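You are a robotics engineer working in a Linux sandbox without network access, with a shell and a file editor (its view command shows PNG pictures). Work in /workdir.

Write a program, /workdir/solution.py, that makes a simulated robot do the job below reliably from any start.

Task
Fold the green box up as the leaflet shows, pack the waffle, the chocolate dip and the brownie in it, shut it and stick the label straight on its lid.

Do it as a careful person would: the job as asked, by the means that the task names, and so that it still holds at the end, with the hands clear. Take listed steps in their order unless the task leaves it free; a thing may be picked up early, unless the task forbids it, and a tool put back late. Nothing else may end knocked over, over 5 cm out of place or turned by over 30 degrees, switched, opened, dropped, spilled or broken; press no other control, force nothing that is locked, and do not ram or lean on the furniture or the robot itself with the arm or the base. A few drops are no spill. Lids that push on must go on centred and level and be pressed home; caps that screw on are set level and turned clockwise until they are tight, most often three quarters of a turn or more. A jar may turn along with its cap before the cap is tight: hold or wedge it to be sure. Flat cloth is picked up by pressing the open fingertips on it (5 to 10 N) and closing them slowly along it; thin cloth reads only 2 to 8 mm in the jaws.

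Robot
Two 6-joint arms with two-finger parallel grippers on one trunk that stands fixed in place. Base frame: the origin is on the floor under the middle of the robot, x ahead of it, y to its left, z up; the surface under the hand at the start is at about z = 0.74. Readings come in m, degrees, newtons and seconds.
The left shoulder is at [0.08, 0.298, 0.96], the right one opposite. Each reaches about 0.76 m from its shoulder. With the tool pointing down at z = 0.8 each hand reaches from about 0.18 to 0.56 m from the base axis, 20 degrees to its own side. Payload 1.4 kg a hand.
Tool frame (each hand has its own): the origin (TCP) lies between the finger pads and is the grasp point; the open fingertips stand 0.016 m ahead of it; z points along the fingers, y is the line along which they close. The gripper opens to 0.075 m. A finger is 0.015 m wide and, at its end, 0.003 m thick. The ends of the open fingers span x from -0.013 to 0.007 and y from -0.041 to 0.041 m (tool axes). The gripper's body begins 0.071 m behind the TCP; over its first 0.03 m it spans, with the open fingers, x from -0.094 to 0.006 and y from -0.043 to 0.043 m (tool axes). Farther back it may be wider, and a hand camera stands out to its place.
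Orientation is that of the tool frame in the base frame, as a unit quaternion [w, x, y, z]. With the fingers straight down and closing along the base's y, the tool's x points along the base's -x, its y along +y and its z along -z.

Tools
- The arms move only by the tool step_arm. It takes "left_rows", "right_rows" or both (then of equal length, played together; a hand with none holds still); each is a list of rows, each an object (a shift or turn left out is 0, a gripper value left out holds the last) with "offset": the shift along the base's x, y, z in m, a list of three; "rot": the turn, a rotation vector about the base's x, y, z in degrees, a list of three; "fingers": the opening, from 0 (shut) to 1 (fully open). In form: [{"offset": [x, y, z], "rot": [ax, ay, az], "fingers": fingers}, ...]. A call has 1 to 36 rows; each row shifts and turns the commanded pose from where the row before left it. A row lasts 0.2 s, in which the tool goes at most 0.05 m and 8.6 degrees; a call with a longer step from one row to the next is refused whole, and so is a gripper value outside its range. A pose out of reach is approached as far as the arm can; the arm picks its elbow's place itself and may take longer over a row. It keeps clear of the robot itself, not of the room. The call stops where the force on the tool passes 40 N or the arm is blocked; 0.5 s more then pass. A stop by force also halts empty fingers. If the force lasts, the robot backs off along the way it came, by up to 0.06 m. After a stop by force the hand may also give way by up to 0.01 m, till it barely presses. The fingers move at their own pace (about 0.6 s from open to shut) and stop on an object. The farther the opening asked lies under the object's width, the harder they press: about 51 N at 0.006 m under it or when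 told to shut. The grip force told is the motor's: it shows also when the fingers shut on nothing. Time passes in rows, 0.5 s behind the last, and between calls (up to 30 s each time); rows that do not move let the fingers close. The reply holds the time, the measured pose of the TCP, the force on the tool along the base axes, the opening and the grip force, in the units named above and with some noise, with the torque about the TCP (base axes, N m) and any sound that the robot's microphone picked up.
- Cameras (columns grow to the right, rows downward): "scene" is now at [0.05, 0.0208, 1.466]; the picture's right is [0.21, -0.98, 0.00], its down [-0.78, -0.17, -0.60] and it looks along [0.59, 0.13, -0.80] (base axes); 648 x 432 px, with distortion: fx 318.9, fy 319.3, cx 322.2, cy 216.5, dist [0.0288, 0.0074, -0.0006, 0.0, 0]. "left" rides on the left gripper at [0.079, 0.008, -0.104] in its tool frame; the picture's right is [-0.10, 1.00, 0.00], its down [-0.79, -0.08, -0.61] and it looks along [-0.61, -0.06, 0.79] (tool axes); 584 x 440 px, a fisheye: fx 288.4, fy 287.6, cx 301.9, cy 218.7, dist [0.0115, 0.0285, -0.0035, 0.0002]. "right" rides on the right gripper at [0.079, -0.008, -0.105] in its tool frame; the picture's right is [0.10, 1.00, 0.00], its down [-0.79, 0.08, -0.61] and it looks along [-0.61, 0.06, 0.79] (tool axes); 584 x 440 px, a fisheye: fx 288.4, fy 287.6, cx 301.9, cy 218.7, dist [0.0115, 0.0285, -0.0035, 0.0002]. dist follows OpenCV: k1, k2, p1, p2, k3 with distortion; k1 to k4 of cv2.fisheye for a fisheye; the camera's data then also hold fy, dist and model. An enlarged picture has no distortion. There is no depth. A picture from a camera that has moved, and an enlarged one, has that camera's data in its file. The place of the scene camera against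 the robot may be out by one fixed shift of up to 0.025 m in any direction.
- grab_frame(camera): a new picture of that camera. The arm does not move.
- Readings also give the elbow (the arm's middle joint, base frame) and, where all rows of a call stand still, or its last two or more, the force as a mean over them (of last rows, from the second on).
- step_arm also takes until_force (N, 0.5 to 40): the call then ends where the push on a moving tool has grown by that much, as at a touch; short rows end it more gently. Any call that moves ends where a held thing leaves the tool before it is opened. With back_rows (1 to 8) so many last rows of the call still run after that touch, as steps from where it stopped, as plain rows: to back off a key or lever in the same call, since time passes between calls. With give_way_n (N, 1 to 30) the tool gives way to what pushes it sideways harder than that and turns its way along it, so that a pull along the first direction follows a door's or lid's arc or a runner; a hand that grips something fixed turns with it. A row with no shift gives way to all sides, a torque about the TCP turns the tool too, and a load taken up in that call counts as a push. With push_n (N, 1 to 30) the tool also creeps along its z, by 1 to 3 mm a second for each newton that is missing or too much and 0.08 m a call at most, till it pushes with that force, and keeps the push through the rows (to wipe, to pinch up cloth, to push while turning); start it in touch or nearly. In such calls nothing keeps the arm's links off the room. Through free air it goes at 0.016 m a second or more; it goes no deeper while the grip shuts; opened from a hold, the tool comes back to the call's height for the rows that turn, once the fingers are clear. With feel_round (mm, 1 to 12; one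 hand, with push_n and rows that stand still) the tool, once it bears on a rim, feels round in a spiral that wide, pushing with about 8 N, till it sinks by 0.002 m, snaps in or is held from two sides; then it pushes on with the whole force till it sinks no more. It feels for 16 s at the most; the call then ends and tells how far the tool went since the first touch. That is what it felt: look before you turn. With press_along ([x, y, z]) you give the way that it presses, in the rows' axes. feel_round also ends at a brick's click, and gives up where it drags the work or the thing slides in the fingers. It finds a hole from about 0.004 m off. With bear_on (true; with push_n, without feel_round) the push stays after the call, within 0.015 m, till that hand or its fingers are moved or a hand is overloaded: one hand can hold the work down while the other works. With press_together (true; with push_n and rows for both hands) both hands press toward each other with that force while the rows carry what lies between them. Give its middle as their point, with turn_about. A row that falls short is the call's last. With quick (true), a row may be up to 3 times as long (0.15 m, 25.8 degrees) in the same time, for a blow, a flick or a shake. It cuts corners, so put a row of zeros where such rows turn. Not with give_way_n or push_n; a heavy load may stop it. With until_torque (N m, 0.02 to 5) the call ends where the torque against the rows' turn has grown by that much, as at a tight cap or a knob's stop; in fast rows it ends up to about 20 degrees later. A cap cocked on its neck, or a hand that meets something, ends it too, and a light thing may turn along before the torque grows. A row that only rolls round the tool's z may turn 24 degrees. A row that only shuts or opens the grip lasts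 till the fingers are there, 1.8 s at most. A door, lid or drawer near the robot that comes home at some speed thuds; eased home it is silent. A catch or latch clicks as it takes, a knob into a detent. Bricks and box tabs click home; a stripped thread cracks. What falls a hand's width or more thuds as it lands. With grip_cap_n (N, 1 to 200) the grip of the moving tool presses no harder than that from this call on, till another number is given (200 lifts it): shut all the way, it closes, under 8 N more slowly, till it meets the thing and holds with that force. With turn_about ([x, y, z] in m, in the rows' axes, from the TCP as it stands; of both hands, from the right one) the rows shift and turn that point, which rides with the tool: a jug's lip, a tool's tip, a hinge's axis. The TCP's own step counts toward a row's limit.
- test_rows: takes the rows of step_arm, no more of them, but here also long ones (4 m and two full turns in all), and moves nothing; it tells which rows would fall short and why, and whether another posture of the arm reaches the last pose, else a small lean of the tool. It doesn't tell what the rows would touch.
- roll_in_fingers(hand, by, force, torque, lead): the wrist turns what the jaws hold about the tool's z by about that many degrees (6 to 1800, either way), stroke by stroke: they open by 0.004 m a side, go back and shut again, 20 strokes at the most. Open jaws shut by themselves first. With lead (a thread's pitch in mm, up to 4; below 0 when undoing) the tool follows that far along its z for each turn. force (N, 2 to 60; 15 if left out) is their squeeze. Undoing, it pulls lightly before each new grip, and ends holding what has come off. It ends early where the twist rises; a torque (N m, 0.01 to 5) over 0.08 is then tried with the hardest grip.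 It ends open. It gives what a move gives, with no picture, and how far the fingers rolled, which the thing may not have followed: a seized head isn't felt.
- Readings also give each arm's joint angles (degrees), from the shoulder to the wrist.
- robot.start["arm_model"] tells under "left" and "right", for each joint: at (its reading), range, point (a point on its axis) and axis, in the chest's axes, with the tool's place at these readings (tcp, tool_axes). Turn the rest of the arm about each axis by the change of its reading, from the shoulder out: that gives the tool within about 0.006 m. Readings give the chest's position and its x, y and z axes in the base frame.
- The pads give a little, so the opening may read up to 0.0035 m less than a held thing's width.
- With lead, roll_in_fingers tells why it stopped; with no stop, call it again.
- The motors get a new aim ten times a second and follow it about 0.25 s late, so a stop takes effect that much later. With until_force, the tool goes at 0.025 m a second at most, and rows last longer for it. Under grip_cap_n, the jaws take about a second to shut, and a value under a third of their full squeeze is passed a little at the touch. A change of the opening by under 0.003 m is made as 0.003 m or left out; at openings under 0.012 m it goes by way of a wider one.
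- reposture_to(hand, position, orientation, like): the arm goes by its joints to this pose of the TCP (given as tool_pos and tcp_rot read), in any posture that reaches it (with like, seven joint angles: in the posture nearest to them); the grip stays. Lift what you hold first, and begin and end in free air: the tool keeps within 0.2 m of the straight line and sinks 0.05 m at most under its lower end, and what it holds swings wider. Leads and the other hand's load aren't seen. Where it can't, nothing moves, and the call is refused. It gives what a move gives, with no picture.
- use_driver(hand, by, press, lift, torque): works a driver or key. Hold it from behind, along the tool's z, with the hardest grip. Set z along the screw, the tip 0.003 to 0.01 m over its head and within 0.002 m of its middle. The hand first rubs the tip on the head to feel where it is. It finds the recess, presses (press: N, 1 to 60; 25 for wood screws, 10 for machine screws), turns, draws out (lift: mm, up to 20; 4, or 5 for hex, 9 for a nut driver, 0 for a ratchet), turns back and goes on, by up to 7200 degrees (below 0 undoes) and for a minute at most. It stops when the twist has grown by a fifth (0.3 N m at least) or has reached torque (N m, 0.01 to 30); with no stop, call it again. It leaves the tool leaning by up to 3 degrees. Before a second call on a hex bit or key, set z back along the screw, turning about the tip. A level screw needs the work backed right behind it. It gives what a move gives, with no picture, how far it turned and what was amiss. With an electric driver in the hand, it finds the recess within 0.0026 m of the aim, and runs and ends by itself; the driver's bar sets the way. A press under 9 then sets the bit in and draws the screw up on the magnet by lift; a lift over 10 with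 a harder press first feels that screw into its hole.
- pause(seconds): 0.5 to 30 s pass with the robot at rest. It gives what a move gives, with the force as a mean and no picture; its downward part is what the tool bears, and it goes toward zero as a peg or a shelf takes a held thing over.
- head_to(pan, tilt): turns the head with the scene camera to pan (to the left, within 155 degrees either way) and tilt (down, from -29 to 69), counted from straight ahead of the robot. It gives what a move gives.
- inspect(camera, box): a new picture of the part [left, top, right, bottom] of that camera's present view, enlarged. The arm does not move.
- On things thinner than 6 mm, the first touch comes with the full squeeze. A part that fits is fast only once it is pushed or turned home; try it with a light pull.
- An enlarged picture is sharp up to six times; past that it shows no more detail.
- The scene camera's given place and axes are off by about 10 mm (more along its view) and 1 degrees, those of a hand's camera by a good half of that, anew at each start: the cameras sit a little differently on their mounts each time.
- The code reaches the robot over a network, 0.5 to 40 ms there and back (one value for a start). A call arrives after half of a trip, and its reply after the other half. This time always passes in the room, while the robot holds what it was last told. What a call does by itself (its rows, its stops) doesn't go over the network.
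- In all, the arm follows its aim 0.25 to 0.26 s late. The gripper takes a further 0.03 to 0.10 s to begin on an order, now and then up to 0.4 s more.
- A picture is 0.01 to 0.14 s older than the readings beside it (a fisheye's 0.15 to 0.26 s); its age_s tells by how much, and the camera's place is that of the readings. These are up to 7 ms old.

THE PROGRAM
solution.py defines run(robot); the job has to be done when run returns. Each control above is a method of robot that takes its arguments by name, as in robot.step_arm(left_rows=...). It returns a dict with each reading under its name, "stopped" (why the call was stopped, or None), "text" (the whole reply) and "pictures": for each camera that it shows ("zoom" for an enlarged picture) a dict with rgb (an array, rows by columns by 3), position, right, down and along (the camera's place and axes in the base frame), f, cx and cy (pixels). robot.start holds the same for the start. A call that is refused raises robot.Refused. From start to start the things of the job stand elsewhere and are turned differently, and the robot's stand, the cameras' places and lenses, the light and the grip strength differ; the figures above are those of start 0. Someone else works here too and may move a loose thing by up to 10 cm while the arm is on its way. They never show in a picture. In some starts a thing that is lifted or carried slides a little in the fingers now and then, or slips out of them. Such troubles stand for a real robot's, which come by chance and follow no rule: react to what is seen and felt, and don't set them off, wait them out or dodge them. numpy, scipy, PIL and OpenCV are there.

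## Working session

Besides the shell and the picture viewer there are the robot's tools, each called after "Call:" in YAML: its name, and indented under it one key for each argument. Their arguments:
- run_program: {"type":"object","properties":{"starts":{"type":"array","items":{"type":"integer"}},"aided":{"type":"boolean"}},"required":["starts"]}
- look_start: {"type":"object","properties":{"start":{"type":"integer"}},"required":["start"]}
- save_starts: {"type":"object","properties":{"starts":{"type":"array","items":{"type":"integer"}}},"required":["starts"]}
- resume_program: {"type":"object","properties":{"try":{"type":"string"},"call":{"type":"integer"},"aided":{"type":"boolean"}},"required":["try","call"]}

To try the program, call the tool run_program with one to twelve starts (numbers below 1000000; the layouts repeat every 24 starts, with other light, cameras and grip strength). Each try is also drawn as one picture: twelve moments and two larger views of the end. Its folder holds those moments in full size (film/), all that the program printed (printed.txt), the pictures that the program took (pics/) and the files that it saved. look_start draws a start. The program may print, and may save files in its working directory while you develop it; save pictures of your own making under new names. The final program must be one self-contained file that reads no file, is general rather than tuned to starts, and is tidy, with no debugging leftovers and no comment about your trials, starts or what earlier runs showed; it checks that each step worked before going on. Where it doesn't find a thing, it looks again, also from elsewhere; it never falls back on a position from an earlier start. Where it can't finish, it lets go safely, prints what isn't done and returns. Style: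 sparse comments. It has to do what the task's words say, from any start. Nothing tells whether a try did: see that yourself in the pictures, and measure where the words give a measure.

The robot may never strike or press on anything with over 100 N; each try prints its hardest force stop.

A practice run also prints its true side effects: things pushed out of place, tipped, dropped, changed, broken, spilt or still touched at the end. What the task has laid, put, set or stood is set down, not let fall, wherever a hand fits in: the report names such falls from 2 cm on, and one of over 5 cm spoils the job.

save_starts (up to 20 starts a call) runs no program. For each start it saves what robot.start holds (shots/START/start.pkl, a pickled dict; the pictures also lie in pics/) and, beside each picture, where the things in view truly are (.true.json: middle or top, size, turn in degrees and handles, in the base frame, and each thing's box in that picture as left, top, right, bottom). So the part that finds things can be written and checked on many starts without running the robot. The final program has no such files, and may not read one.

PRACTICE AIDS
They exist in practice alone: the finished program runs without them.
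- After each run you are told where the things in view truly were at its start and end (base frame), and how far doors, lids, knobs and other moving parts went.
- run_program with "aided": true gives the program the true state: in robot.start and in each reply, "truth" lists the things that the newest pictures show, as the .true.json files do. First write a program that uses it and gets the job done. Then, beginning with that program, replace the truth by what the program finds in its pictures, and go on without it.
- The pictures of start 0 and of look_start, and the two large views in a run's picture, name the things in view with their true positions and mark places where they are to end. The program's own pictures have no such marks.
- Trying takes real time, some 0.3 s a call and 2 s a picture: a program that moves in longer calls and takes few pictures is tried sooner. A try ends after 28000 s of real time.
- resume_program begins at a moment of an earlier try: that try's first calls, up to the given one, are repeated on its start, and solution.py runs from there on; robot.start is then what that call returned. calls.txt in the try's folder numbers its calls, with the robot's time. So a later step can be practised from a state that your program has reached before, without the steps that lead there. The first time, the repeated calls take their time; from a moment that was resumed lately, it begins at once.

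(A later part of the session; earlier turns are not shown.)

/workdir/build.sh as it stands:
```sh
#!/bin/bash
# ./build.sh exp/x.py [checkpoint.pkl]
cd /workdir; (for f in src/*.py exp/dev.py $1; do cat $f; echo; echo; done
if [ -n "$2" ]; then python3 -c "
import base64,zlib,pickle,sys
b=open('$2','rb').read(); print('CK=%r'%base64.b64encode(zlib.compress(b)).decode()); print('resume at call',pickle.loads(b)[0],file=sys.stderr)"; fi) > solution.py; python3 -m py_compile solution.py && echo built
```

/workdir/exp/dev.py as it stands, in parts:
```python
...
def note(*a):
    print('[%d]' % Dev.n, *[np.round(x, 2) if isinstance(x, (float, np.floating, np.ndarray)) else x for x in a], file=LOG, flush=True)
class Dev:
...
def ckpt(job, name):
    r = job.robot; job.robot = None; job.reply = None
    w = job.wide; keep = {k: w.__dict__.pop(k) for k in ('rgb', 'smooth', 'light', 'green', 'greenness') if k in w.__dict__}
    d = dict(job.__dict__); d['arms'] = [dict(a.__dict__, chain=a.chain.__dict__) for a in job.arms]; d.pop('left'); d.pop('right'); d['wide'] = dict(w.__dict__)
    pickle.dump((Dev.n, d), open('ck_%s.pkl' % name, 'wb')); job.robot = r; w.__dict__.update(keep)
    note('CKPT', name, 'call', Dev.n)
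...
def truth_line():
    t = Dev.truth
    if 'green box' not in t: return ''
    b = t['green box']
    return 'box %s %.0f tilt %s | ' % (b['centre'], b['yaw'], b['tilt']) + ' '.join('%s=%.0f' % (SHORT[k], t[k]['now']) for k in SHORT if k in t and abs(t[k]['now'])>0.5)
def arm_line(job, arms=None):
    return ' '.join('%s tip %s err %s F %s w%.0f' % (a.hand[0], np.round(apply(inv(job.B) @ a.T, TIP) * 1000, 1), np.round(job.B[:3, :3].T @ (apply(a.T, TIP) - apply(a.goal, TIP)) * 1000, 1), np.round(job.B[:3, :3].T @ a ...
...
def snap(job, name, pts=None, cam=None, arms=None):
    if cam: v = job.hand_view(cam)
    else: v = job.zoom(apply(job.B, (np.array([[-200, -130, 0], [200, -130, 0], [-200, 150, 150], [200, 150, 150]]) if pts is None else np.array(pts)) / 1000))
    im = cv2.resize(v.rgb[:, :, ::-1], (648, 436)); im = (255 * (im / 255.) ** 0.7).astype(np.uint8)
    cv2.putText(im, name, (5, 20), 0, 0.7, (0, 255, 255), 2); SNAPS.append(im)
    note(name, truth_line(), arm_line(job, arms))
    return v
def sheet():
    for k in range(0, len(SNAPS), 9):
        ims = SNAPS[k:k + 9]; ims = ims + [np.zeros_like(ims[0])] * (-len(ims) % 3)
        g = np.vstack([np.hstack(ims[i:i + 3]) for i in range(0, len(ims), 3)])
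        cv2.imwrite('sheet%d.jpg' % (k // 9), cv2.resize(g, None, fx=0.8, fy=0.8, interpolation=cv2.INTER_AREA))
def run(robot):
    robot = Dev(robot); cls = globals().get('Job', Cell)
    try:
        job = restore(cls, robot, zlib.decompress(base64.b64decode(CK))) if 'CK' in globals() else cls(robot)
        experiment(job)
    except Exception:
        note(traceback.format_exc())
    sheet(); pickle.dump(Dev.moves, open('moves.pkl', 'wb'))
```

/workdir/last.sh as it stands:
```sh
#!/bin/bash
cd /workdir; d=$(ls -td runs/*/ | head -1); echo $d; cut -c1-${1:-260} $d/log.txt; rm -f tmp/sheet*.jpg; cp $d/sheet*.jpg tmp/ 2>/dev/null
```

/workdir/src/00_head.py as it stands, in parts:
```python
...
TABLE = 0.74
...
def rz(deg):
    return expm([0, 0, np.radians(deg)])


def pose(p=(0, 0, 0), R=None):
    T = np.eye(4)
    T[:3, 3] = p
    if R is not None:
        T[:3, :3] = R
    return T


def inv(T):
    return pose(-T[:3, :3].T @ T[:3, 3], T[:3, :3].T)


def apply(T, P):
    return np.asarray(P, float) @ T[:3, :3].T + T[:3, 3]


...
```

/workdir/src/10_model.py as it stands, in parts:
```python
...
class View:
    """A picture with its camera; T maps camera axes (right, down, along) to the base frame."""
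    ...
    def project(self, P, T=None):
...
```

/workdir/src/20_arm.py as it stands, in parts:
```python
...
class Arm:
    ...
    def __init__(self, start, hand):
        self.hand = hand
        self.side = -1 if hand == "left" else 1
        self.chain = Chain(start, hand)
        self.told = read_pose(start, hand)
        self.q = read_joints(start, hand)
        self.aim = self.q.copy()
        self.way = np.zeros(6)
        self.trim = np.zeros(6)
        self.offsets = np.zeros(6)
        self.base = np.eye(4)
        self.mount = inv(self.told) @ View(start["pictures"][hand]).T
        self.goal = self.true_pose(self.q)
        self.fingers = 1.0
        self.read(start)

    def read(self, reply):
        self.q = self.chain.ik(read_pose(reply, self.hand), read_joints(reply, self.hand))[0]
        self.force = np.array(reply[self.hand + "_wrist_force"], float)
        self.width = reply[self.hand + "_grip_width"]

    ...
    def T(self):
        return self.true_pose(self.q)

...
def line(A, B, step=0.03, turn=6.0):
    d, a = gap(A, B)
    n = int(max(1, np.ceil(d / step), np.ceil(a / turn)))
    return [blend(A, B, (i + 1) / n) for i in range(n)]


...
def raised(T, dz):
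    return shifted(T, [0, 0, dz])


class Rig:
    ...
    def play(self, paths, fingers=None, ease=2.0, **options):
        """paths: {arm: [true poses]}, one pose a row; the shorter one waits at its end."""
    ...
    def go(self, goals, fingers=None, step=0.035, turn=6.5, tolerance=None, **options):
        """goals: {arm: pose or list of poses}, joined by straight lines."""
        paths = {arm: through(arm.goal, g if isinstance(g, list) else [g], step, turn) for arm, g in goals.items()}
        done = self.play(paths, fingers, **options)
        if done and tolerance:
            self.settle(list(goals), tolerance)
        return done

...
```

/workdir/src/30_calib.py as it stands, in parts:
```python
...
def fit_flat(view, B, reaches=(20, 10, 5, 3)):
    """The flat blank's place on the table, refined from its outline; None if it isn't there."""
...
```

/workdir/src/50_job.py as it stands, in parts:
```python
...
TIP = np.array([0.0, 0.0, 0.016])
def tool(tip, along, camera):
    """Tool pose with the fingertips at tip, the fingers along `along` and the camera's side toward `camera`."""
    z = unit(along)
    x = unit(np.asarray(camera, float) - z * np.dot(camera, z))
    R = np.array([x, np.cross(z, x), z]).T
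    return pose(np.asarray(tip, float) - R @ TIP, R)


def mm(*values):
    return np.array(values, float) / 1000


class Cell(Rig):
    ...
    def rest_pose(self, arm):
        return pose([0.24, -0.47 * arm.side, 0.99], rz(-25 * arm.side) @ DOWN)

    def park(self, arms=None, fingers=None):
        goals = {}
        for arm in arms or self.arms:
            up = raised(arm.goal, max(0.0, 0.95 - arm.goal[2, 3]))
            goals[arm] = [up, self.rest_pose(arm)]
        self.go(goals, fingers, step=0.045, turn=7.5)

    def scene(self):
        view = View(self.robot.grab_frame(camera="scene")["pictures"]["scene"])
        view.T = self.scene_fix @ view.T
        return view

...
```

View /workdir/tmp/a.jpg

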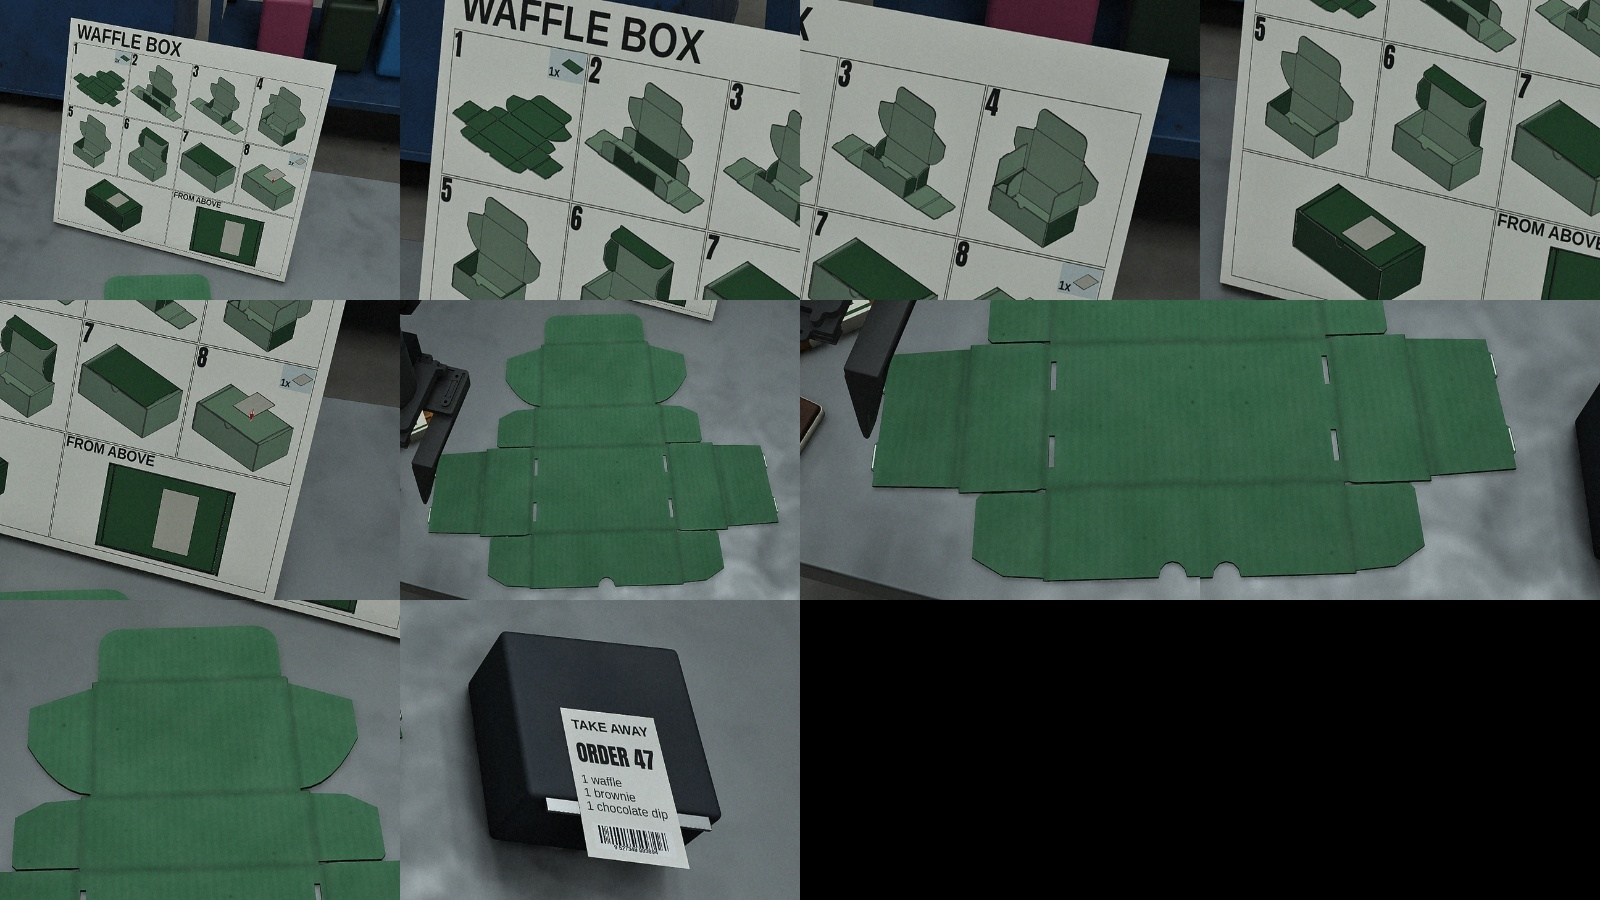

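```bash
cd /workdir && cat > exp/e5.py <<'EOF'
def experiment(j):
    L,R=j.arms; B=j.B
    j.park(); j.B=B=fit_flat(j.scene(),B); note(B[:3,3]*1000,truth_line())
    box=[[-220,-160,0],[60,-160,0],[-220,20,90],[60,20,90]]
    H=B@tool(mm(10,-90,20),[-0.5,0,-1],[0,-1,0])
    j.go({R:[raised(H,0.06),H]},0.0,tolerance=0.002); j.go({R:raised(H,-0.040)},step=0.01); note(arm_line(j,[R]))
    def G(x,z,t=13):
        return B@tool(mm(-100-x-3,-90,z),[np.sin(np.radians(t)),0,-np.cos(np.radians(t))],[0,-1,0])
    def A(a,r,t=13): a=np.radians(a); return G(r*np.cos(a),r*np.sin(a),t)
    def at():
        d=(apply(inv(B)@L.T,TIP)-apply(inv(B)@G(0,0),TIP))*1000; return np.round([-d[0],d[1],d[2]],1)
    def look(tag): j.scene(); note(tag,at(),truth_line())
    j.go({L:[G(62,70),G(62,6)]},0.0,tolerance=0.001); note(at())
    j.go({L:G(62,-4)},step=0.002); note(at(),L.force); z0=at()[2]
    j.go({L:G(34,z0-1)},step=0.003); look('pushed')
    for x,z in ((34,6),(33,14),(28,24),(22,32)):
        j.go({L:G(x,z)},step=0.002); look((x,z))
    snap(j,'up',box,arms=[L])
    if Dev.truth['left front ear']['now']<10: return
    j.go({L:G(60,20)},step=0.01); look('rel'); j.robot.pause(seconds=10); look('10s')
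    if Dev.truth['left front ear']['now']<10: return
    for amax in (70,90,110,130,150):
        j.go({L:[G(60,6),G(38,6)]+[A(a,40) for a in range(20,amax,15)]+[A(amax,40)]},step=0.012,tolerance=0.003); snap(j,str(amax),box,arms=[L])
        j.go({L:[A(a,42) for a in range(amax,20,-15)]+[G(60,15)]},step=0.015); look('rel'); j.robot.pause(seconds=10); look('10s')
    snap(j,'end',box,arms=[L])
    j.robot.pause(seconds=30); j.robot.pause(seconds=30); look('70s')
EOF
./build.sh exp/e5.py runs/006_start0/ck_slid.pkl
```

```text
builtresume at call 60
```

Call:
resume_program:
  try: "runs/006_start0"
  call: 60
  aided: true

```text
start 0: the program ran to its end; ended at 114 s after 26 calls; force stops 0; side effects: waffle box front is still touched; picture: runs/014_start0/film.png
truly, at the start (base frame, m): green box middle [0.432, 0.085, 0.741], turned -76.0 degrees; waffle middle [0.457, 0.403, 0.749], turned 129.0 degrees; green box inside top [0.435, 0.086, 0.743], turned -76.0 degrees; chocolate dip middle [0.32, 0.573, 0.748], turned -28.0 degrees; brownie middle [0.336, 0.398, 0.748], turned 170.0 degrees; label middle [0.402, -0.283, 0.815], turned -84.0 degrees; label feeder middle [0.439, -0.279, 0.777], turned -84.0 degrees; green box left inner wall middle [0.379, 0.29, 0.741], turned to 0.0 degrees (shut 90.0, open 0.0); green box left front ear middle [0.309, 0.185, 0.741], turned to -0.0 degrees (shut 90.0, open 0.0); green box left wall top middle [0.388, 0.255, 0.741], turned to 0.0 degrees (shut 90.0, open 0.0); green box left outer wall middle [0.397, 0.219, 0.741], turned to 0.0 degrees (shut 90.0, open 0.0); green box left back ear middle [0.491, 0.233, 0.741], turned to 0.0 degrees (shut 90.0, open 0.0); green box front wall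 middle [0.339, 0.062, 0.741], turned to 0.0 degrees (shut 90.0, open 0.0); green box right inner wall middle [0.485, -0.119, 0.741], turned to 0.0 degrees (shut 90.0, open 0.0); green box back wall middle [0.524, 0.109, 0.741], turned to -0.0 degrees (shut 90.0, open 0.0); green box right front ear middle [0.372, -0.062, 0.741], turned to -0.0 degrees (shut 90.0, open 0.0)
truly, at the end (base frame, m): green box middle [0.408, 0.031, 0.742], turned -85.0 degrees; waffle middle [0.457, 0.403, 0.749], turned 129.0 degrees; green box inside top [0.412, 0.032, 0.743], turned -85.0 degrees; chocolate dip middle [0.32, 0.573, 0.748], turned -28.0 degrees; brownie middle [0.336, 0.398, 0.748], turned 170.0 degrees; label middle [0.402, -0.283, 0.815], turned -84.0 degrees; green box front wall middle [0.313, 0.022, 0.741], turned to 0.0 degrees (shut 90.0, open 0.0); green box left front ear middle [0.303, 0.149, 0.746], turned to 9.9 degrees (shut 90.0, open 0.0); green box left wall top middle [0.392, 0.205, 0.742], turned to 0.1 degrees (shut 90.0, open 0.0); green box left outer wall middle [0.395, 0.168, 0.742], turned to -0.0 degrees (shut 90.0, open 0.0); green box left inner wall middle [0.388, 0.242, 0.742], turned to -0.0 degrees (shut 90.0, open 0.0); green box right front ear middle [0.326, -0.104, 0.742], turned to 0.0 degrees (shut 90.0, open 0.0); green box right outer wall middle [0.421, -0.106, 0.742], turned to 0.0 degrees (shut 90.0, open 0.0); green box right wall top middle [0.424, -0.143, 0.742], turned to 0.1 degrees (shut 90.0, open 0.0); green box back wall middle [0.503, 0.04, 0.742], turned to -0.0 degrees (shut 90.0, open 0.0); green box left back ear middle [0.49, 0.167, 0.742], turned to 0.0 degrees (shut 90.0, open 0.0)
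truly, parts that move: green box left inner wall turns from 90 (shut) to 0 (open) degrees: 0 at the start, 0 to 0 on the way, -0 at the end; green box left front ear turns from 90 (shut) to 0 (open) degrees: -0 at the start, -0 to 30.6 on the way, 9.9 at the end; green box left wall top turns from 90 (shut) to 0 (open) degrees: 0 at the start, 0 to 0.1 on the way, 0.1 at the end; green box left outer wall turns from 90 (shut) to 0 (open) degrees: 0 at the start, 0 to 0 on the way, -0 at the end; green box left back ear turns from 90 (shut) to 0 (open) degrees: 0 at the start, 0 to 0 on the way, 0 at the end; green box front wall turns from 90 (shut) to 0 (open) degrees: 0 at the start, 0 to 0 on the way, 0 at the end; green box right inner wall turns from 90 (shut) to 0 (open) degrees: 0 at the start, 0 to 0 on the way, 0 at the end; green box back wall turns from 90 (shut) to 0 (open) degrees: -0 at the start, -0 to -0 on the way, -0 at the end
```

```bash
cd /workdir && ./last.sh
```

```text
runs/014_start0/
[62] [403.   31.1 741.6] box [0.407, 0.027, 0.742] -84 tilt 0 | 
[66] r tip [  7.9 -93.3   0.8] err [-2.1 -3.3 20.8] F [ 6. -4. 13.] w0
[70] [61.6  0.1  6.8]
[71] [63.1 -4.7 -2.5] [-0.1  2.1  5.8]
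[73] pushed [60.5 -4.2 -2.4] box [0.408, 0.031, 0.742] -85 tilt 0 | 
[75] (34, 6) [58.  -3.5 -0.5] box [0.408, 0.031, 0.742] -85 tilt 0 | feL=1
[77] (33, 14) [57.1 -3.6  7.8] box [0.408, 0.031, 0.742] -85 tilt 0 | feL=9
[79] (28, 24) [54.1 -3.4 17.9] box [0.408, 0.031, 0.742] -85 tilt 0 | feL=20
[81] (22, 32) [49.6 -3.4 27.3] box [0.408, 0.031, 0.742] -85 tilt 0 | feL=31
[82] up box [0.408, 0.031, 0.742] -85 tilt 0 | feL=31 l tip [-152.6  -93.4   27.3] err [-27.6  -3.4  -4.7] F [-7.  1. -0.] w0
[84] rel [60.8 -2.9 19.3] box [0.408, 0.031, 0.742] -85 tilt 0 | feL=10
[86] 10s [60.8 -2.9 19.3] box [0.408, 0.031, 0.742] -85 tilt 0 | feL=10
```

```bash
cd /workdir && python3 - <<'EOF'
s=open('exp/e5.py').read()
s=s.replace("""    for x,z in ((34,6),(33,14),(28,24),(22,32)):
        j.go({L:G(x,z)},step=0.002); look((x,z))
    snap(j,'up',box,arms=[L])
    if Dev.truth['left front ear']['now']<10: return
    j.go({L:G(60,20)},step=0.01); look('rel'); j.robot.pause(seconds=10); look('10s')
    if Dev.truth['left front ear']['now']<10: return
""","""    j.go({L:[G(34,6),G(33,14),G(28,24),G(22,32),G(20,42)]},step=0.003)
    snap(j,'up',box,arms=[L])
    j.go({L:G(60,20)},step=0.01); look('rel')
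""").replace("; j.robot.pause(seconds=10); look('10s')","")
open('exp/e5.py','w').write(s)
EOF
./build.sh exp/e5.py runs/006_start0/ck_slid.pkl
```

```text
builtresume at call 60
```

Call:
resume_program:
  try: "runs/006_start0"
  call: 60
  aided: true

```text
start 0: the program ran to its end; ended at 189 s after 43 calls; force stops 0; side effects: waffle box front is still touched; picture: runs/015_start0/film.png
truly, at the start (base frame, m): green box middle [0.432, 0.085, 0.741], turned -76.0 degrees; waffle middle [0.457, 0.403, 0.749], turned 129.0 degrees; green box inside top [0.435, 0.086, 0.743], turned -76.0 degrees; chocolate dip middle [0.32, 0.573, 0.748], turned -28.0 degrees; brownie middle [0.336, 0.398, 0.748], turned 170.0 degrees; label middle [0.402, -0.283, 0.815], turned -84.0 degrees; label feeder middle [0.439, -0.279, 0.777], turned -84.0 degrees; green box left inner wall middle [0.379, 0.29, 0.741], turned to 0.0 degrees (shut 90.0, open 0.0); green box left front ear middle [0.309, 0.185, 0.741], turned to -0.0 degrees (shut 90.0, open 0.0); green box left wall top middle [0.388, 0.255, 0.741], turned to 0.0 degrees (shut 90.0, open 0.0); green box left outer wall middle [0.397, 0.219, 0.741], turned to 0.0 degrees (shut 90.0, open 0.0); green box left back ear middle [0.491, 0.233, 0.741], turned to 0.0 degrees (shut 90.0, open 0.0); green box front wall middle [0.339, 0.062, 0.741], turned to 0.0 degrees (shut 90.0, open 0.0); green box right inner wall middle [0.485, -0.119, 0.741], turned to 0.0 degrees (shut 90.0, open 0.0); green box back wall middle [0.524, 0.109, 0.741], turned to -0.0 degrees (shut 90.0, open 0.0); green box right front ear middle [0.372, -0.062, 0.741], turned to -0.0 degrees (shut 90.0, open 0.0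)
truly, at the end (base frame, m): green box middle [0.408, 0.036, 0.742], turned -85.0 degrees; waffle middle [0.457, 0.403, 0.749], turned 129.0 degrees; green box inside top [0.412, 0.037, 0.743], turned -85.0 degrees; chocolate dip middle [0.32, 0.573, 0.748], turned -28.0 degrees; brownie middle [0.336, 0.398, 0.748], turned 170.0 degrees; label middle [0.402, -0.283, 0.815], turned -84.0 degrees; green box front wall middle [0.314, 0.028, 0.741], turned to 0.0 degrees (shut 90.0, open 0.0); green box left front ear middle [0.303, 0.155, 0.742], turned to 0.0 degrees (shut 90.0, open 0.0); green box left wall top middle [0.392, 0.211, 0.742], turned to 0.1 degrees (shut 90.0, open 0.0); green box left outer wall middle [0.396, 0.173, 0.742], turned to -0.0 degrees (shut 90.0, open 0.0); green box right front ear middle [0.326, -0.099, 0.742], turned to 0.0 degrees (shut 90.0, open 0.0); green box left inner wall middle [0.389, 0.247, 0.742], turned to -0.0 degrees (shut 90.0, open 0.0); green box right outer wall middle [0.421, -0.1, 0.742], turned to 0.0 degrees (shut 90.0, open 0.0); green box right wall top middle [0.424, -0.138, 0.742], turned to 0.1 degrees (shut 90.0, open 0.0); green box back wall middle [0.504, 0.045, 0.742], turned to -0.0 degrees (shut 90.0, open 0.0); green box left back ear middle [0.491, 0.172, 0.742], turned to 0.0 degrees (shut 90.0, open 0.0)
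truly, parts that move: green box left inner wall turns from 90 (shut) to 0 (open) degrees: 0 at the start, 0 to 0 on the way, -0 at the end; green box left front ear turns from 90 (shut) to 0 (open) degrees: -0 at the start, -0 to -0 on the way, 0 at the end; green box left wall top turns from 90 (shut) to 0 (open) degrees: 0 at the start, 0 to 0.1 on the way, 0.1 at the end; green box left outer wall turns from 90 (shut) to 0 (open) degrees: 0 at the start, 0 to 0 on the way, -0 at the end; green box left back ear turns from 90 (shut) to 0 (open) degrees: 0 at the start, 0 to 0 on the way, 0 at the end; green box front wall turns from 90 (shut) to 0 (open) degrees: 0 at the start, 0 to 0 on the way, 0 at the end; green box right inner wall turns from 90 (shut) to 0 (open) degrees: 0 at the start, 0 to 0 on the way, 0 at the end; green box back wall turns from 90 (shut) to 0 (open) degrees: -0 at the start, -0 to -0 on the way, -0 at the end
```

```bash
cd /workdir && ./last.sh
```

```text
runs/015_start0/
[62] [403.   31.1 741.6] box [0.407, 0.027, 0.742] -84 tilt 0 | 
[67] r tip [  6.3 -94.    1. ] err [-3.7 -4.  21. ] F [ 6. -3. 13.] w0
[71] [61.5  0.1  6.5]
[72] [61.7 -2.2 -0.4] [0.3 1.7 9.7]
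[74] pushed [59.2 -1.7 -0.2] box [0.408, 0.034, 0.742] -85 tilt 0 | 
[76] up box [0.408, 0.034, 0.742] -85 tilt 0 |  l tip [-125.5  -87.1   39.9] err [-2.5  2.9 -2.1] F [-0.  0. -2.] w0
[78] rel [60.7 -4.7 18.5] box [0.408, 0.034, 0.742] -85 tilt 0 | 
[80] 70 box [0.408, 0.034, 0.742] -85 tilt 0 |  l tip [-117.9  -88.2   36.2] err [-1.2  1.8 -1.3] F [-1.  0. -2.] w0
[82] rel [60.6 -3.1 14.4] box [0.408, 0.034, 0.742] -85 tilt 0 | 
[84] 90 box [0.408, 0.034, 0.742] -85 tilt 0 |  l tip [-103.3  -88.5   39. ] err [-0.3  1.5 -1. ] F [-2. -3.  1.] w0
[86] rel [60.8 -4.2 13.8] box [0.408, 0.035, 0.742] -85 tilt 0 | 
[88] 110 box [0.408, 0.035, 0.742] -85 tilt 0 |  l tip [-89.7 -88.   36.3] err [-0.3  2.  -1.2] F [-1. -2.  1.] w0
[90] rel [61.3 -4.8 13.3] box [0.408, 0.035, 0.742] -85 tilt 0 | 
[92] 130 box [0.408, 0.035, 0.742] -85 tilt 0 |  l tip [-79.7 -90.5  29.6] err [-2.4 -0.5 -1. ] F [-2. -1.  0.] w0
[94] rel [61.1 -3.5 13.6] box [0.408, 0.035, 0.742] -85 tilt 0 | 
[97] 150 box [0.408, 0.035, 0.742] -85 tilt 0 |  l tip [-67.9 -88.2  19.5] err [ 0.5  1.8 -0.5] F [-2. -2.  0.] w0
[99] rel [61.6 -3.1 14. ] box [0.408, 0.035, 0.742] -85 tilt 0 | 
[100] end box [0.408, 0.035, 0.742] -85 tilt 0 |  l tip [-164.6  -93.1   14. ] err [-1.6 -3.1 -1. ] F [ 0. -0.  1.] w0
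[103] 70s [61.6 -3.1 14. ] box [0.408, 0.036, 0.742] -85 tilt 0 | 
```

```bash
cd /workdir && cat > exp/e5.py <<'EOF'
def experiment(j):
    L,R=j.arms; B=j.B
    j.park(); j.B=B=fit_flat(j.scene(),B); note(B[:3,3]*1000,truth_line())
    box=[[-220,-160,0],[60,-160,0],[-220,20,90],[60,20,90]]
    H=B@tool(mm(10,-90,20),[-0.5,0,-1],[0,-1,0])
    j.go({R:[raised(H,0.06),H]},0.0,tolerance=0.002); j.go({R:raised(H,-0.040)},step=0.01); note(arm_line(j,[R]))
    j.B=B=fit_flat(j.scene(),B); note(B[:3,3]*1000,truth_line()); ckpt(j,'earheld')
    def G(x,z,t=13):
        return B@tool(mm(-100-x-3,-90,z),[np.sin(np.radians(t)),0,-np.cos(np.radians(t))],[0,-1,0])
    def A(a,r,t=13): a=np.radians(a); return G(r*np.cos(a),r*np.sin(a),t)
    def at():
        d=(apply(inv(B)@L.T,TIP)-apply(inv(B)@G(0,0),TIP))*1000; return np.round([-d[0],d[1],d[2]],1)
    def look(tag): j.scene(); note(tag,at(),truth_line())
    for k in range(3):
        j.go({L:[G(66,50),G(66,6)]},0.0,tolerance=0.001); note(at())
        j.go({L:G(66,-4)},step=0.002); note(at(),L.force); z0=at()[2]
        j.go({L:G(34,z0-1)},step=0.003); note('pushed',at(),L.force)
        j.go({L:[G(34,6),G(33,14),G(28,24),G(22,32),G(20,42)]},step=0.002)
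        snap(j,'up',box,arms=[L])
        if Dev.truth['left front ear']['now']>15: break
    else: return
    j.go({L:G(60,20)},step=0.01); look('rel')
    for amax in (70,90,110,130,150):
        j.go({L:[G(62,5),G(38,5)]+[A(a,40) for a in range(20,amax,15)]+[A(amax,40)]},step=0.012,tolerance=0.003); snap(j,str(amax),box,arms=[L])
        j.go({L:[A(a,42) for a in range(amax,20,-15)]+[G(60,15)]},step=0.015); look('rel')
    snap(j,'end',box,arms=[L])
    j.robot.pause(seconds=30); j.robot.pause(seconds=30); look('70s')
EOF
./build.sh exp/e5.py runs/006_start0/ck_slid.pkl
```

```text
builtresume at call 60
```

Call:
resume_program:
  try: "runs/006_start0"
  call: 60
  aided: true

```text
start 0: the program ran to its end; ended at 216 s after 60 calls; force stops 0; side effects: waffle box front is still touched; picture: runs/016_start0/film.png
truly, at the start (base frame, m): green box middle [0.432, 0.085, 0.741], turned -76.0 degrees; waffle middle [0.457, 0.403, 0.749], turned 129.0 degrees; green box inside top [0.435, 0.086, 0.743], turned -76.0 degrees; chocolate dip middle [0.32, 0.573, 0.748], turned -28.0 degrees; brownie middle [0.336, 0.398, 0.748], turned 170.0 degrees; label middle [0.402, -0.283, 0.815], turned -84.0 degrees; label feeder middle [0.439, -0.279, 0.777], turned -84.0 degrees; green box left inner wall middle [0.379, 0.29, 0.741], turned to 0.0 degrees (shut 90.0, open 0.0); green box left front ear middle [0.309, 0.185, 0.741], turned to -0.0 degrees (shut 90.0, open 0.0); green box left wall top middle [0.388, 0.255, 0.741], turned to 0.0 degrees (shut 90.0, open 0.0); green box left outer wall middle [0.397, 0.219, 0.741], turned to 0.0 degrees (shut 90.0, open 0.0); green box left back ear middle [0.491, 0.233, 0.741], turned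 to 0.0 degrees (shut 90.0, open 0.0); green box front wall middle [0.339, 0.062, 0.741], turned to 0.0 degrees (shut 90.0, open 0.0); green box right inner wall middle [0.485, -0.119, 0.741], turned to 0.0 degrees (shut 90.0, open 0.0); green box back wall middle [0.524, 0.109, 0.741], turned to -0.0 degrees (shut 90.0, open 0.0); green box right front ear middle [0.372, -0.062, 0.741], turned to -0.0 degrees (shut 90.0, open 0.0)
truly, at the end (base frame, m): green box middle [0.409, 0.034, 0.742], turned -85.0 degrees; waffle middle [0.457, 0.403, 0.749], turned 129.0 degrees; green box inside top [0.413, 0.035, 0.743], turned -85.0 degrees; chocolate dip middle [0.32, 0.573, 0.748], turned -28.0 degrees; brownie middle [0.336, 0.398, 0.748], turned 170.0 degrees; label middle [0.402, -0.283, 0.815], turned -84.0 degrees; green box front wall middle [0.314, 0.025, 0.741], turned to 0.0 degrees (shut 90.0, open 0.0); green box left front ear middle [0.306, 0.129, 0.769], turned to 82.1 degrees (shut 90.0, open 0.0); green box left wall top middle [0.393, 0.208, 0.742], turned to 0.1 degrees (shut 90.0, open 0.0); green box left outer wall middle [0.396, 0.171, 0.742], turned to -0.0 degrees (shut 90.0, open 0.0); green box left inner wall middle [0.389, 0.245, 0.742], turned to -0.0 degrees (shut 90.0, open 0.0); green box right front ear middle [0.327, -0.102, 0.742], turned to 0.0 degrees (shut 90.0, open 0.0); green box right outer wall middle [0.422, -0.103, 0.742], turned to -0.0 degrees (shut 90.0, open 0.0); green box right wall top middle [0.425, -0.14, 0.742], turned to 0.1 degrees (shut 90.0, open 0.0); green box back wall middle [0.504, 0.043, 0.742], turned to -0.0 degrees (shut 90.0, open 0.0); green box left back ear middle [0.491, 0.17, 0.742], turned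 to 0.0 degrees (shut 90.0, open 0.0)
truly, parts that move: green box left inner wall turns from 90 (shut) to 0 (open) degrees: 0 at the start, 0 to 0 on the way, -0 at the end; green box left front ear turns from 90 (shut) to 0 (open) degrees: -0 at the start, -0 to 151.9 on the way, 82.1 at the end; green box left wall top turns from 90 (shut) to 0 (open) degrees: 0 at the start, 0 to 0.1 on the way, 0.1 at the end; green box left outer wall turns from 90 (shut) to 0 (open) degrees: 0 at the start, 0 to 0 on the way, -0 at the end; green box left back ear turns from 90 (shut) to 0 (open) degrees: 0 at the start, 0 to 0 on the way, 0 at the end; green box front wall turns from 90 (shut) to 0 (open) degrees: 0 at the start, 0 to 0 on the way, 0 at the end; green box right inner wall turns from 90 (shut) to 0 (open) degrees: 0 at the start, 0 to 0 on the way, 0 at the end; green box back wall turns from 90 (shut) to 0 (open) degrees: -0 at the start, -0 to -0 on the way, -0 at the end
```

```bash
cd /workdir && ./last.sh
```

```text
runs/016_start0/
[62] [403.1  31.1 741.6] box [0.407, 0.027, 0.742] -84 tilt 0 | 
[67] r tip [  7.9 -93.1   1.3] err [-2.1 -3.1 21.3] F [ 6. -3. 14.] w0
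[68] [403.4  32.6 741.6] box [0.408, 0.03, 0.741] -85 tilt 0 | 
[68] CKPT earheld call 68
[73] [66.1 -0.   6.4]
[74] [67.7 -4.7 -2.2] [-0.2  0.7  6.5]
[75] pushed [65.1 -4.2 -2.5] [-2.5  8.7  9.9]
[77] up box [0.408, 0.031, 0.742] -85 tilt 0 |  l tip [-126.8  -88.1   39.5] err [-3.8  1.9 -2.5] F [-1.  0. -2.] w0
[82] [65.1  2.2  6.9]
[83] [67.4 -3.3 -2.2] [-0.3  1.9  6.2]
[84] pushed [64.6 -2.6 -2.3] [-2.5  9.3  9.6]
[86] up box [0.409, 0.032, 0.742] -85 tilt 0 | feL=42 l tip [-145.7  -92.1   36.4] err [-22.7  -2.1  -5.6] F [-4.  1. -0.] w0
[88] rel [61.  -4.8 17.1] box [0.409, 0.032, 0.742] -85 tilt 0 | feL=17
[92] 70 box [0.409, 0.032, 0.742] -85 tilt 0 | feL=80 l tip [-114.8  -90.8   37.6] err [ 1.9 -0.8  0. ] F [-2. -2.  1.] w0
[94] rel [57.5 -1.5 14.3] box [0.409, 0.032, 0.742] -85 tilt 0 | feL=39
[97] 90 box [0.409, 0.033, 0.742] -85 tilt 0 | feL=91 l tip [-105.2  -90.    39.4] err [-2.2  0.  -0.6] F [-1. -1. -1.] w0
[99] rel [60.3 -5.1 12.5] box [0.409, 0.033, 0.742] -85 tilt 0 | feL=46
[103] 110 box [0.409, 0.033, 0.742] -85 tilt 0 | feL=113 l tip [-90.7 -91.5  35.9] err [-1.4 -1.5 -1.7] F [-1.  2. -2.] w0
[105] rel [58.6 -5.7 12.2] box [0.409, 0.033, 0.742] -85 tilt 0 | feL=60
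[109] 130 box [0.409, 0.033, 0.742] -85 tilt 0 | feL=133 l tip [-78.8 -90.   28.3] err [-1.5  0.  -2.4] F [-1.  1. -1.] w0
[111] rel [59.4 -3.2 13. ] box [0.409, 0.033, 0.742] -85 tilt 0 | feL=72
[114] 150 box [0.409, 0.033, 0.742] -85 tilt 0 | feL=152 l tip [-67.1 -88.1  20.3] err [1.2 1.9 0.3] F [-1. -1. -0.] w0
[116] rel [60.5 -4.1 12.4] box [0.409, 0.033, 0.742] -85 tilt 0 | feL=82
[117] end box [0.409, 0.033, 0.742] -85 tilt 0 | feL=82 l tip [-163.5  -94.1   12.4] err [-0.5 -4.1 -2.6] F [1. 0. 1.] w0
[120] 70s [60.5 -4.1 12.4] box [0.409, 0.034, 0.742] -85 tilt 0 | feL=82
```

```bash
cd /workdir
python3 - <<'EOF'
s=open('exp/dev.py').read()
s=s.replace("""        note(traceback.format_exc())
    sheet()""","""        note(traceback.format_exc())
    try: ckpt(job, 'end')
    except Exception: pass
    sheet()""")
open('exp/dev.py','w').write(s)
EOF
cat > exp/e6.py <<'EOF'
def experiment(j):
    L,R=j.arms; B=j.B
    box=[[-220,-160,0],[60,-160,0],[-220,20,90],[60,20,90]]
    def look(tag): j.scene(); note(tag,truth_line(),arm_line(j,[L]))
    # one-handed: inner finger on the wall at xb (outward from crease), tilt t inward, opening w
    def P(t,w,dz=0,xb=-8):
        t=np.radians(t); T=tool(mm(-100-xb,-90,dz),[-np.sin(t),0,-np.cos(t)],[0,-1,0])
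        return B@T@pose([0,w/2000*np.sign(-T[0,1]),0])
    j.go({R:raised(R.goal,0.05)}); j.park([R])
    j.B=B=fit_flat(j.scene(),B)
    j.go({L:[P(0,75,60,-10),P(0,75,6,-10)]},1.0,tolerance=0.001); look('above')
    j.go({L:P(0,75,-12,-10)},step=0.003); look('pressed')
    j.play({L:[P(0,w,-12,-10) for w in (73,71,69,67,65,63,63,63)]},[w/75 for w in (73,71,69,66,63,60,57,57)],grip_cap_n=5); snap(j,'closed',box,arms=[L]); note(j.reply['left_grasp_force'])
    for t in (8,16,30,45):
        j.go({L:P(t,L.width*1000,-12,-10)},turn=2.5); snap(j,'t%d'%t,box,arms=[L]); note(j.reply['left_grasp_force'])
    j.go({L:raised(L.goal,0.01)},1.0,grip_cap_n=200); j.go({L:[P(20,75,60),P(0,75,100)]}); look('released')
    j.go({L:j.rest_pose(L)}); B=j.B=fit_flat(j.scene(),B)
    H=B@tool(mm(10,-90,20),[-0.5,0,-1],[0,-1,0])
    j.go({R:[raised(H,0.06),H]},0.0,tolerance=0.002); j.go({R:raised(H,-0.040)},step=0.01)
    B=j.B=fit_flat(j.scene(),B)
    def G(x,z,t=13):
        return B@tool(mm(-100-x-3,-90,z),[np.sin(np.radians(t)),0,-np.cos(np.radians(t))],[0,-1,0])
    def A(a,r,t=13): a=np.radians(a); return G(r*np.cos(a),r*np.sin(a),t)
    for k in range(4):
        z=2 if Dev.truth['left front ear']['now']>7 else -3
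        j.go({L:[G(64,50),G(64,6)]},0.0,tolerance=0.001)
        j.go({L:[G(64,z),G(40,z),G(34,6),G(33,14),G(28,24),G(22,32),G(20,42)]},step=0.003); look('up')
        if Dev.truth['left front ear']['now']>20: break
    else: return
    j.go({L:[G(62,5),G(38,5)]+[A(a,40) for a in range(20,150,15)]+[A(150,40)]},step=0.012,tolerance=0.003); j.go({L:[G(-40,14),G(-40,0)]},step=0.005); snap(j,'flat',box,arms=[L])
    j.go({L:[A(a,42) for a in range(150,20,-15)]+[G(60,15)]},step=0.015); look('rel')
    for amin in (60,30,0):
        j.go({L:[G(60,80),G(-35,80,0),G(-35,30,0)]+[A(a,40,0) for a in range(120,amin,-15)]+[A(amin,40,0)]},step=0.015); snap(j,'back%d'%amin,box,arms=[L])
        j.go({L:[A(a,40,0) for a in range(amin,130,15)]+[G(-35,80,0)]},step=0.015); look('rel')
EOF
./build.sh exp/e6.py runs/016_start0/ck_earheld.pkl
```

```text
builtresume at call 68
```

Call:
resume_program:
  try: "runs/016_start0"
  call: 68
  aided: true

```text
start 0: the program ran to its end; ended at 189 s after 64 calls; force stops 0; side effects: waffle box front is still touched; picture: runs/017_start0/film.png
truly, at the start (base frame, m): green box middle [0.432, 0.085, 0.741], turned -76.0 degrees; waffle middle [0.457, 0.403, 0.749], turned 129.0 degrees; green box inside top [0.435, 0.086, 0.743], turned -76.0 degrees; chocolate dip middle [0.32, 0.573, 0.748], turned -28.0 degrees; brownie middle [0.336, 0.398, 0.748], turned 170.0 degrees; label middle [0.402, -0.283, 0.815], turned -84.0 degrees; label feeder middle [0.439, -0.279, 0.777], turned -84.0 degrees; green box left inner wall middle [0.379, 0.29, 0.741], turned to 0.0 degrees (shut 90.0, open 0.0); green box left front ear middle [0.309, 0.185, 0.741], turned to -0.0 degrees (shut 90.0, open 0.0); green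 box left wall top middle [0.388, 0.255, 0.741], turned to 0.0 degrees (shut 90.0, open 0.0); green box left outer wall middle [0.397, 0.219, 0.741], turned to 0.0 degrees (shut 90.0, open 0.0); green box left back ear middle [0.491, 0.233, 0.741], turned to 0.0 degrees (shut 90.0, open 0.0); green box front wall middle [0.339, 0.062, 0.741], turned to 0.0 degrees (shut 90.0, open 0.0); green box right inner wall middle [0.485, -0.119, 0.741], turned to 0.0 degrees (shut 90.0, open 0.0); green box back wall middle [0.524, 0.109, 0.741], turned to -0.0 degrees (shut 90.0, open 0.0); green box right front ear middle [0.372, -0.062, 0.741], turned to -0.0 degrees (shut 90.0, open 0.0)
truly, at the end (base frame, m): green box middle [0.409, 0.036, 0.742], turned -85.0 degrees; waffle middle [0.457, 0.403, 0.749], turned 129.0 degrees; green box inside top [0.413, 0.036, 0.743], turned -85.0 degrees; chocolate dip middle [0.32, 0.573, 0.748], turned -28.0 degrees; brownie middle [0.336, 0.398, 0.748], turned 170.0 degrees; label middle [0.402, -0.283, 0.815], turned -84.0 degrees; green box front wall middle [0.315, 0.027, 0.741], turned to 0.0 degrees (shut 90.0, open 0.0); green box left front ear middle [0.304, 0.15, 0.756], turned to 30.5 degrees (shut 90.0, open 0.0); green box right front ear middle [0.327, -0.1, 0.742], turned to 0.0 degrees (shut 90.0, open 0.0); green box right outer wall middle [0.422, -0.101, 0.742], turned to 0.0 degrees (shut 90.0, open 0.0); green box left outer wall middle [0.397, 0.173, 0.742], turned to 0.0 degrees (shut 90.0, open 0.0); green box left wall top middle [0.393, 0.21, 0.742], turned to 0.1 degrees (shut 90.0, open 0.0); green box right wall top middle [0.425, -0.138, 0.742], turned to 0.1 degrees (shut 90.0, open 0.0); green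 box back wall middle [0.505, 0.044, 0.742], turned to -0.0 degrees (shut 90.0, open 0.0); green box left inner wall middle [0.39, 0.246, 0.742], turned to -0.0 degrees (shut 90.0, open 0.0); green box right back ear middle [0.515, -0.083, 0.742], turned to 0.0 degrees (shut 90.0, open 0.0)
truly, parts that move: green box left inner wall turns from 90 (shut) to 0 (open) degrees: 0 at the start, 0 to 0 on the way, -0 at the end; green box left front ear turns from 90 (shut) to 0 (open) degrees: -0 at the start, -0 to 172 on the way, 30.5 at the end; green box left wall top turns from 90 (shut) to 0 (open) degrees: 0 at the start, 0 to 0.1 on the way, 0.1 at the end; green box left outer wall turns from 90 (shut) to 0 (open) degrees: 0 at the start, 0 to 0 on the way, 0 at the end; green box left back ear turns from 90 (shut) to 0 (open) degrees: 0 at the start, 0 to 0 on the way, 0 at the end; green box front wall turns from 90 (shut) to 0 (open) degrees: 0 at the start, 0 to 0 on the way, 0 at the end; green box right inner wall turns from 90 (shut) to 0 (open) degrees: 0 at the start, 0 to 0 on the way, 0 at the end; green box back wall turns from 90 (shut) to 0 (open) degrees: -0 at the start, -0 to -0 on the way, -0 at the end
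```

```bash
cd /workdir && ./last.sh
```

```text
runs/017_start0/
[77] above box [0.408, 0.03, 0.742] -85 tilt 0 |  l tip [-128.3  -90.5    5.3] err [-0.8 -0.5 -0.7] F [-1. -1.  0.] w74
[79] pressed box [0.408, 0.03, 0.742] -85 tilt 0 |  l tip [-129.5  -93.1   -1.3] err [-2.  -3.1 10.7] F [-2. -0. 12.] w74
[81] closed box [0.408, 0.031, 0.742] -85 tilt 0 | feL=1 l tip [-125.5  -91.8   -0.9] err [-4.  -1.8 11.1] F [-4. -1. 10.] w63
[81] 4.0
[83] t8 box [0.408, 0.03, 0.742] -84 tilt 0 |  l tip [-125.1  -90.7    3.6] err [-4.1 -0.7 11.2] F [-3. -1. 11.] w58
[83] 0.0
[85] t16 box [0.408, 0.03, 0.742] -84 tilt 0 |  l tip [-123.6  -90.     7.7] err [-5.7  0.  11.7] F [-3. -2.  8.] w58
[85] 0.1
[87] t30 box [0.408, 0.03, 0.742] -84 tilt 0 |  l tip [-120.7  -90.4   15.3] err [-5.6 -0.4 12.8] F [-3. -1.  6.] w58
[87] 0.0
[89] t45 box [0.408, 0.03, 0.742] -84 tilt 0 |  l tip [-115.2  -89.6   21.4] err [-4.6  0.4 12.8] F [-3. -2.  5.] w58
[89] 0.0
[92] released box [0.408, 0.03, 0.742] -84 tilt 0 |  l tip [-132.9  -91.9   98.5] err [-3.4 -1.9 -1.5] F [2. 3. 0.] w75
[106] up box [0.409, 0.033, 0.742] -85 tilt 0 | feL=12 l tip [-128.5  -92.    40. ] err [-5.5 -2.  -2. ] F [-0.  0. -2.] w0
[113] up box [0.409, 0.034, 0.742] -85 tilt 0 | feL=57 l tip [-135.5  -87.4   39.2] err [-12.5   2.6  -2.8] F [-3.  1. -0.] w0
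[118] flat box [0.409, 0.034, 0.742] -85 tilt 0 | feL=172 l tip [-60.9 -90.9   5.4] err [ 2.1 -0.9  5.4] F [-3. -0.  8.] w0
[120] rel box [0.409, 0.034, 0.742] -85 tilt 0 | feL=92 l tip [-161.6  -93.8   12.6] err [ 1.4 -3.8 -2.4] F [1. 0. 2.] w0
[122] back60 box [0.409, 0.035, 0.742] -85 tilt 0 | feL=55 l tip [-123.8  -93.3   32.3] err [-0.8 -3.3 -2.3] F [ 2.  3. -1.] w0
[124] rel box [0.409, 0.035, 0.742] -85 tilt 0 | feL=72 l tip [-67.9 -86.4  76.9] err [ 0.1  3.6 -3.1] F [ 0.  1. -2.] w0
[126] back30 box [0.409, 0.035, 0.742] -85 tilt 0 | feL=27 l tip [-138.7  -93.4   18.7] err [-1.1 -3.4 -1.3] F [ 1. -0.  1.] w0
[128] rel box [0.409, 0.035, 0.742] -85 tilt 0 | feL=59 l tip [-67.  -86.9  77.6] err [ 1.   3.1 -2.4] F [-1.  0. -1.] w0
[130] back0 box [0.409, 0.036, 0.742] -85 tilt 0 |  l tip [-144.7  -93.7   -0.4] err [-1.7 -3.7 -0.4] F [ 0. -0.  4.] w0
[132] rel box [0.409, 0.036, 0.742] -85 tilt 0 | feL=30 l tip [-68.4 -87.2  77.3] err [-0.4  2.8 -2.7] F [-1.  0. -1.] w0
[132] CKPT end call 132
```

```bash
cd /workdir
cat > tmp/lay.py <<'EOF'
import sys,pickle,json,glob
exec(open('src/00_head.py').read()); exec(open('src/10_model.py').read())
ims=[]
c=0.004
for s in range(24):
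    st=pickle.load(open(f'shots/{s}/start.pkl','rb')); v=View(st['pictures']['scene'])
    xs=np.arange(0.95,0.08,-c); ys=np.arange(0.75,-0.65,-c)
    g=np.stack([np.repeat(xs[:,None],len(ys),1),np.repeat(ys[None],len(xs),0),np.full((len(xs),len(ys)),TABLE)],-1)
    p=v.project(g).astype(np.float32); im=cv2.remap(v.rgb[:,:,::-1].copy(),p[...,0],p[...,1],cv2.INTER_LINEAR)
    im=(255*(im/255.)**0.7).astype(np.uint8)
    px=lambda x,y:(int((0.75-y)/c),int((0.95-x)/c))
    th={}
    for f in glob.glob(f'shots/{s}/pics/*.true.json'):
        for t in json.load(open(f))['things']: th[t['name']]=t
    for n,col in (('waffle',(0,165,255)),('brownie',(0,0,255)),('chocolate dip',(255,0,255)),('label feeder',(255,255,0))):
        if n in th:
            t=th[n]; P=np.array([[a*t['size'][0]/2,b*t['size'][1]/2,0] for a,b in ((1,1),(1,-1),(-1,-1),(-1,1))])@rz(t['yaw']).T+t['centre']
            cv2.polylines(im,[np.array([px(*q[:2]) for q in P])],True,col,1)
    for x in (0.2,0.3,0.4,0.5): cv2.line(im,px(x,0.02),px(x,-0.02),(0,255,255),1)
    cv2.putText(im,str(s),(3,16),0,0.6,(0,255,255),2); ims.append(im)
cv2.imwrite('tmp/a.jpg',np.vstack([np.hstack(ims[i:i+5]+[ims[0]*0]*(5-len(ims[i:i+5]))) for i in range(0,24,5)]))
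EOF
python3 tmp/lay.py
```

```text
(no output)
```

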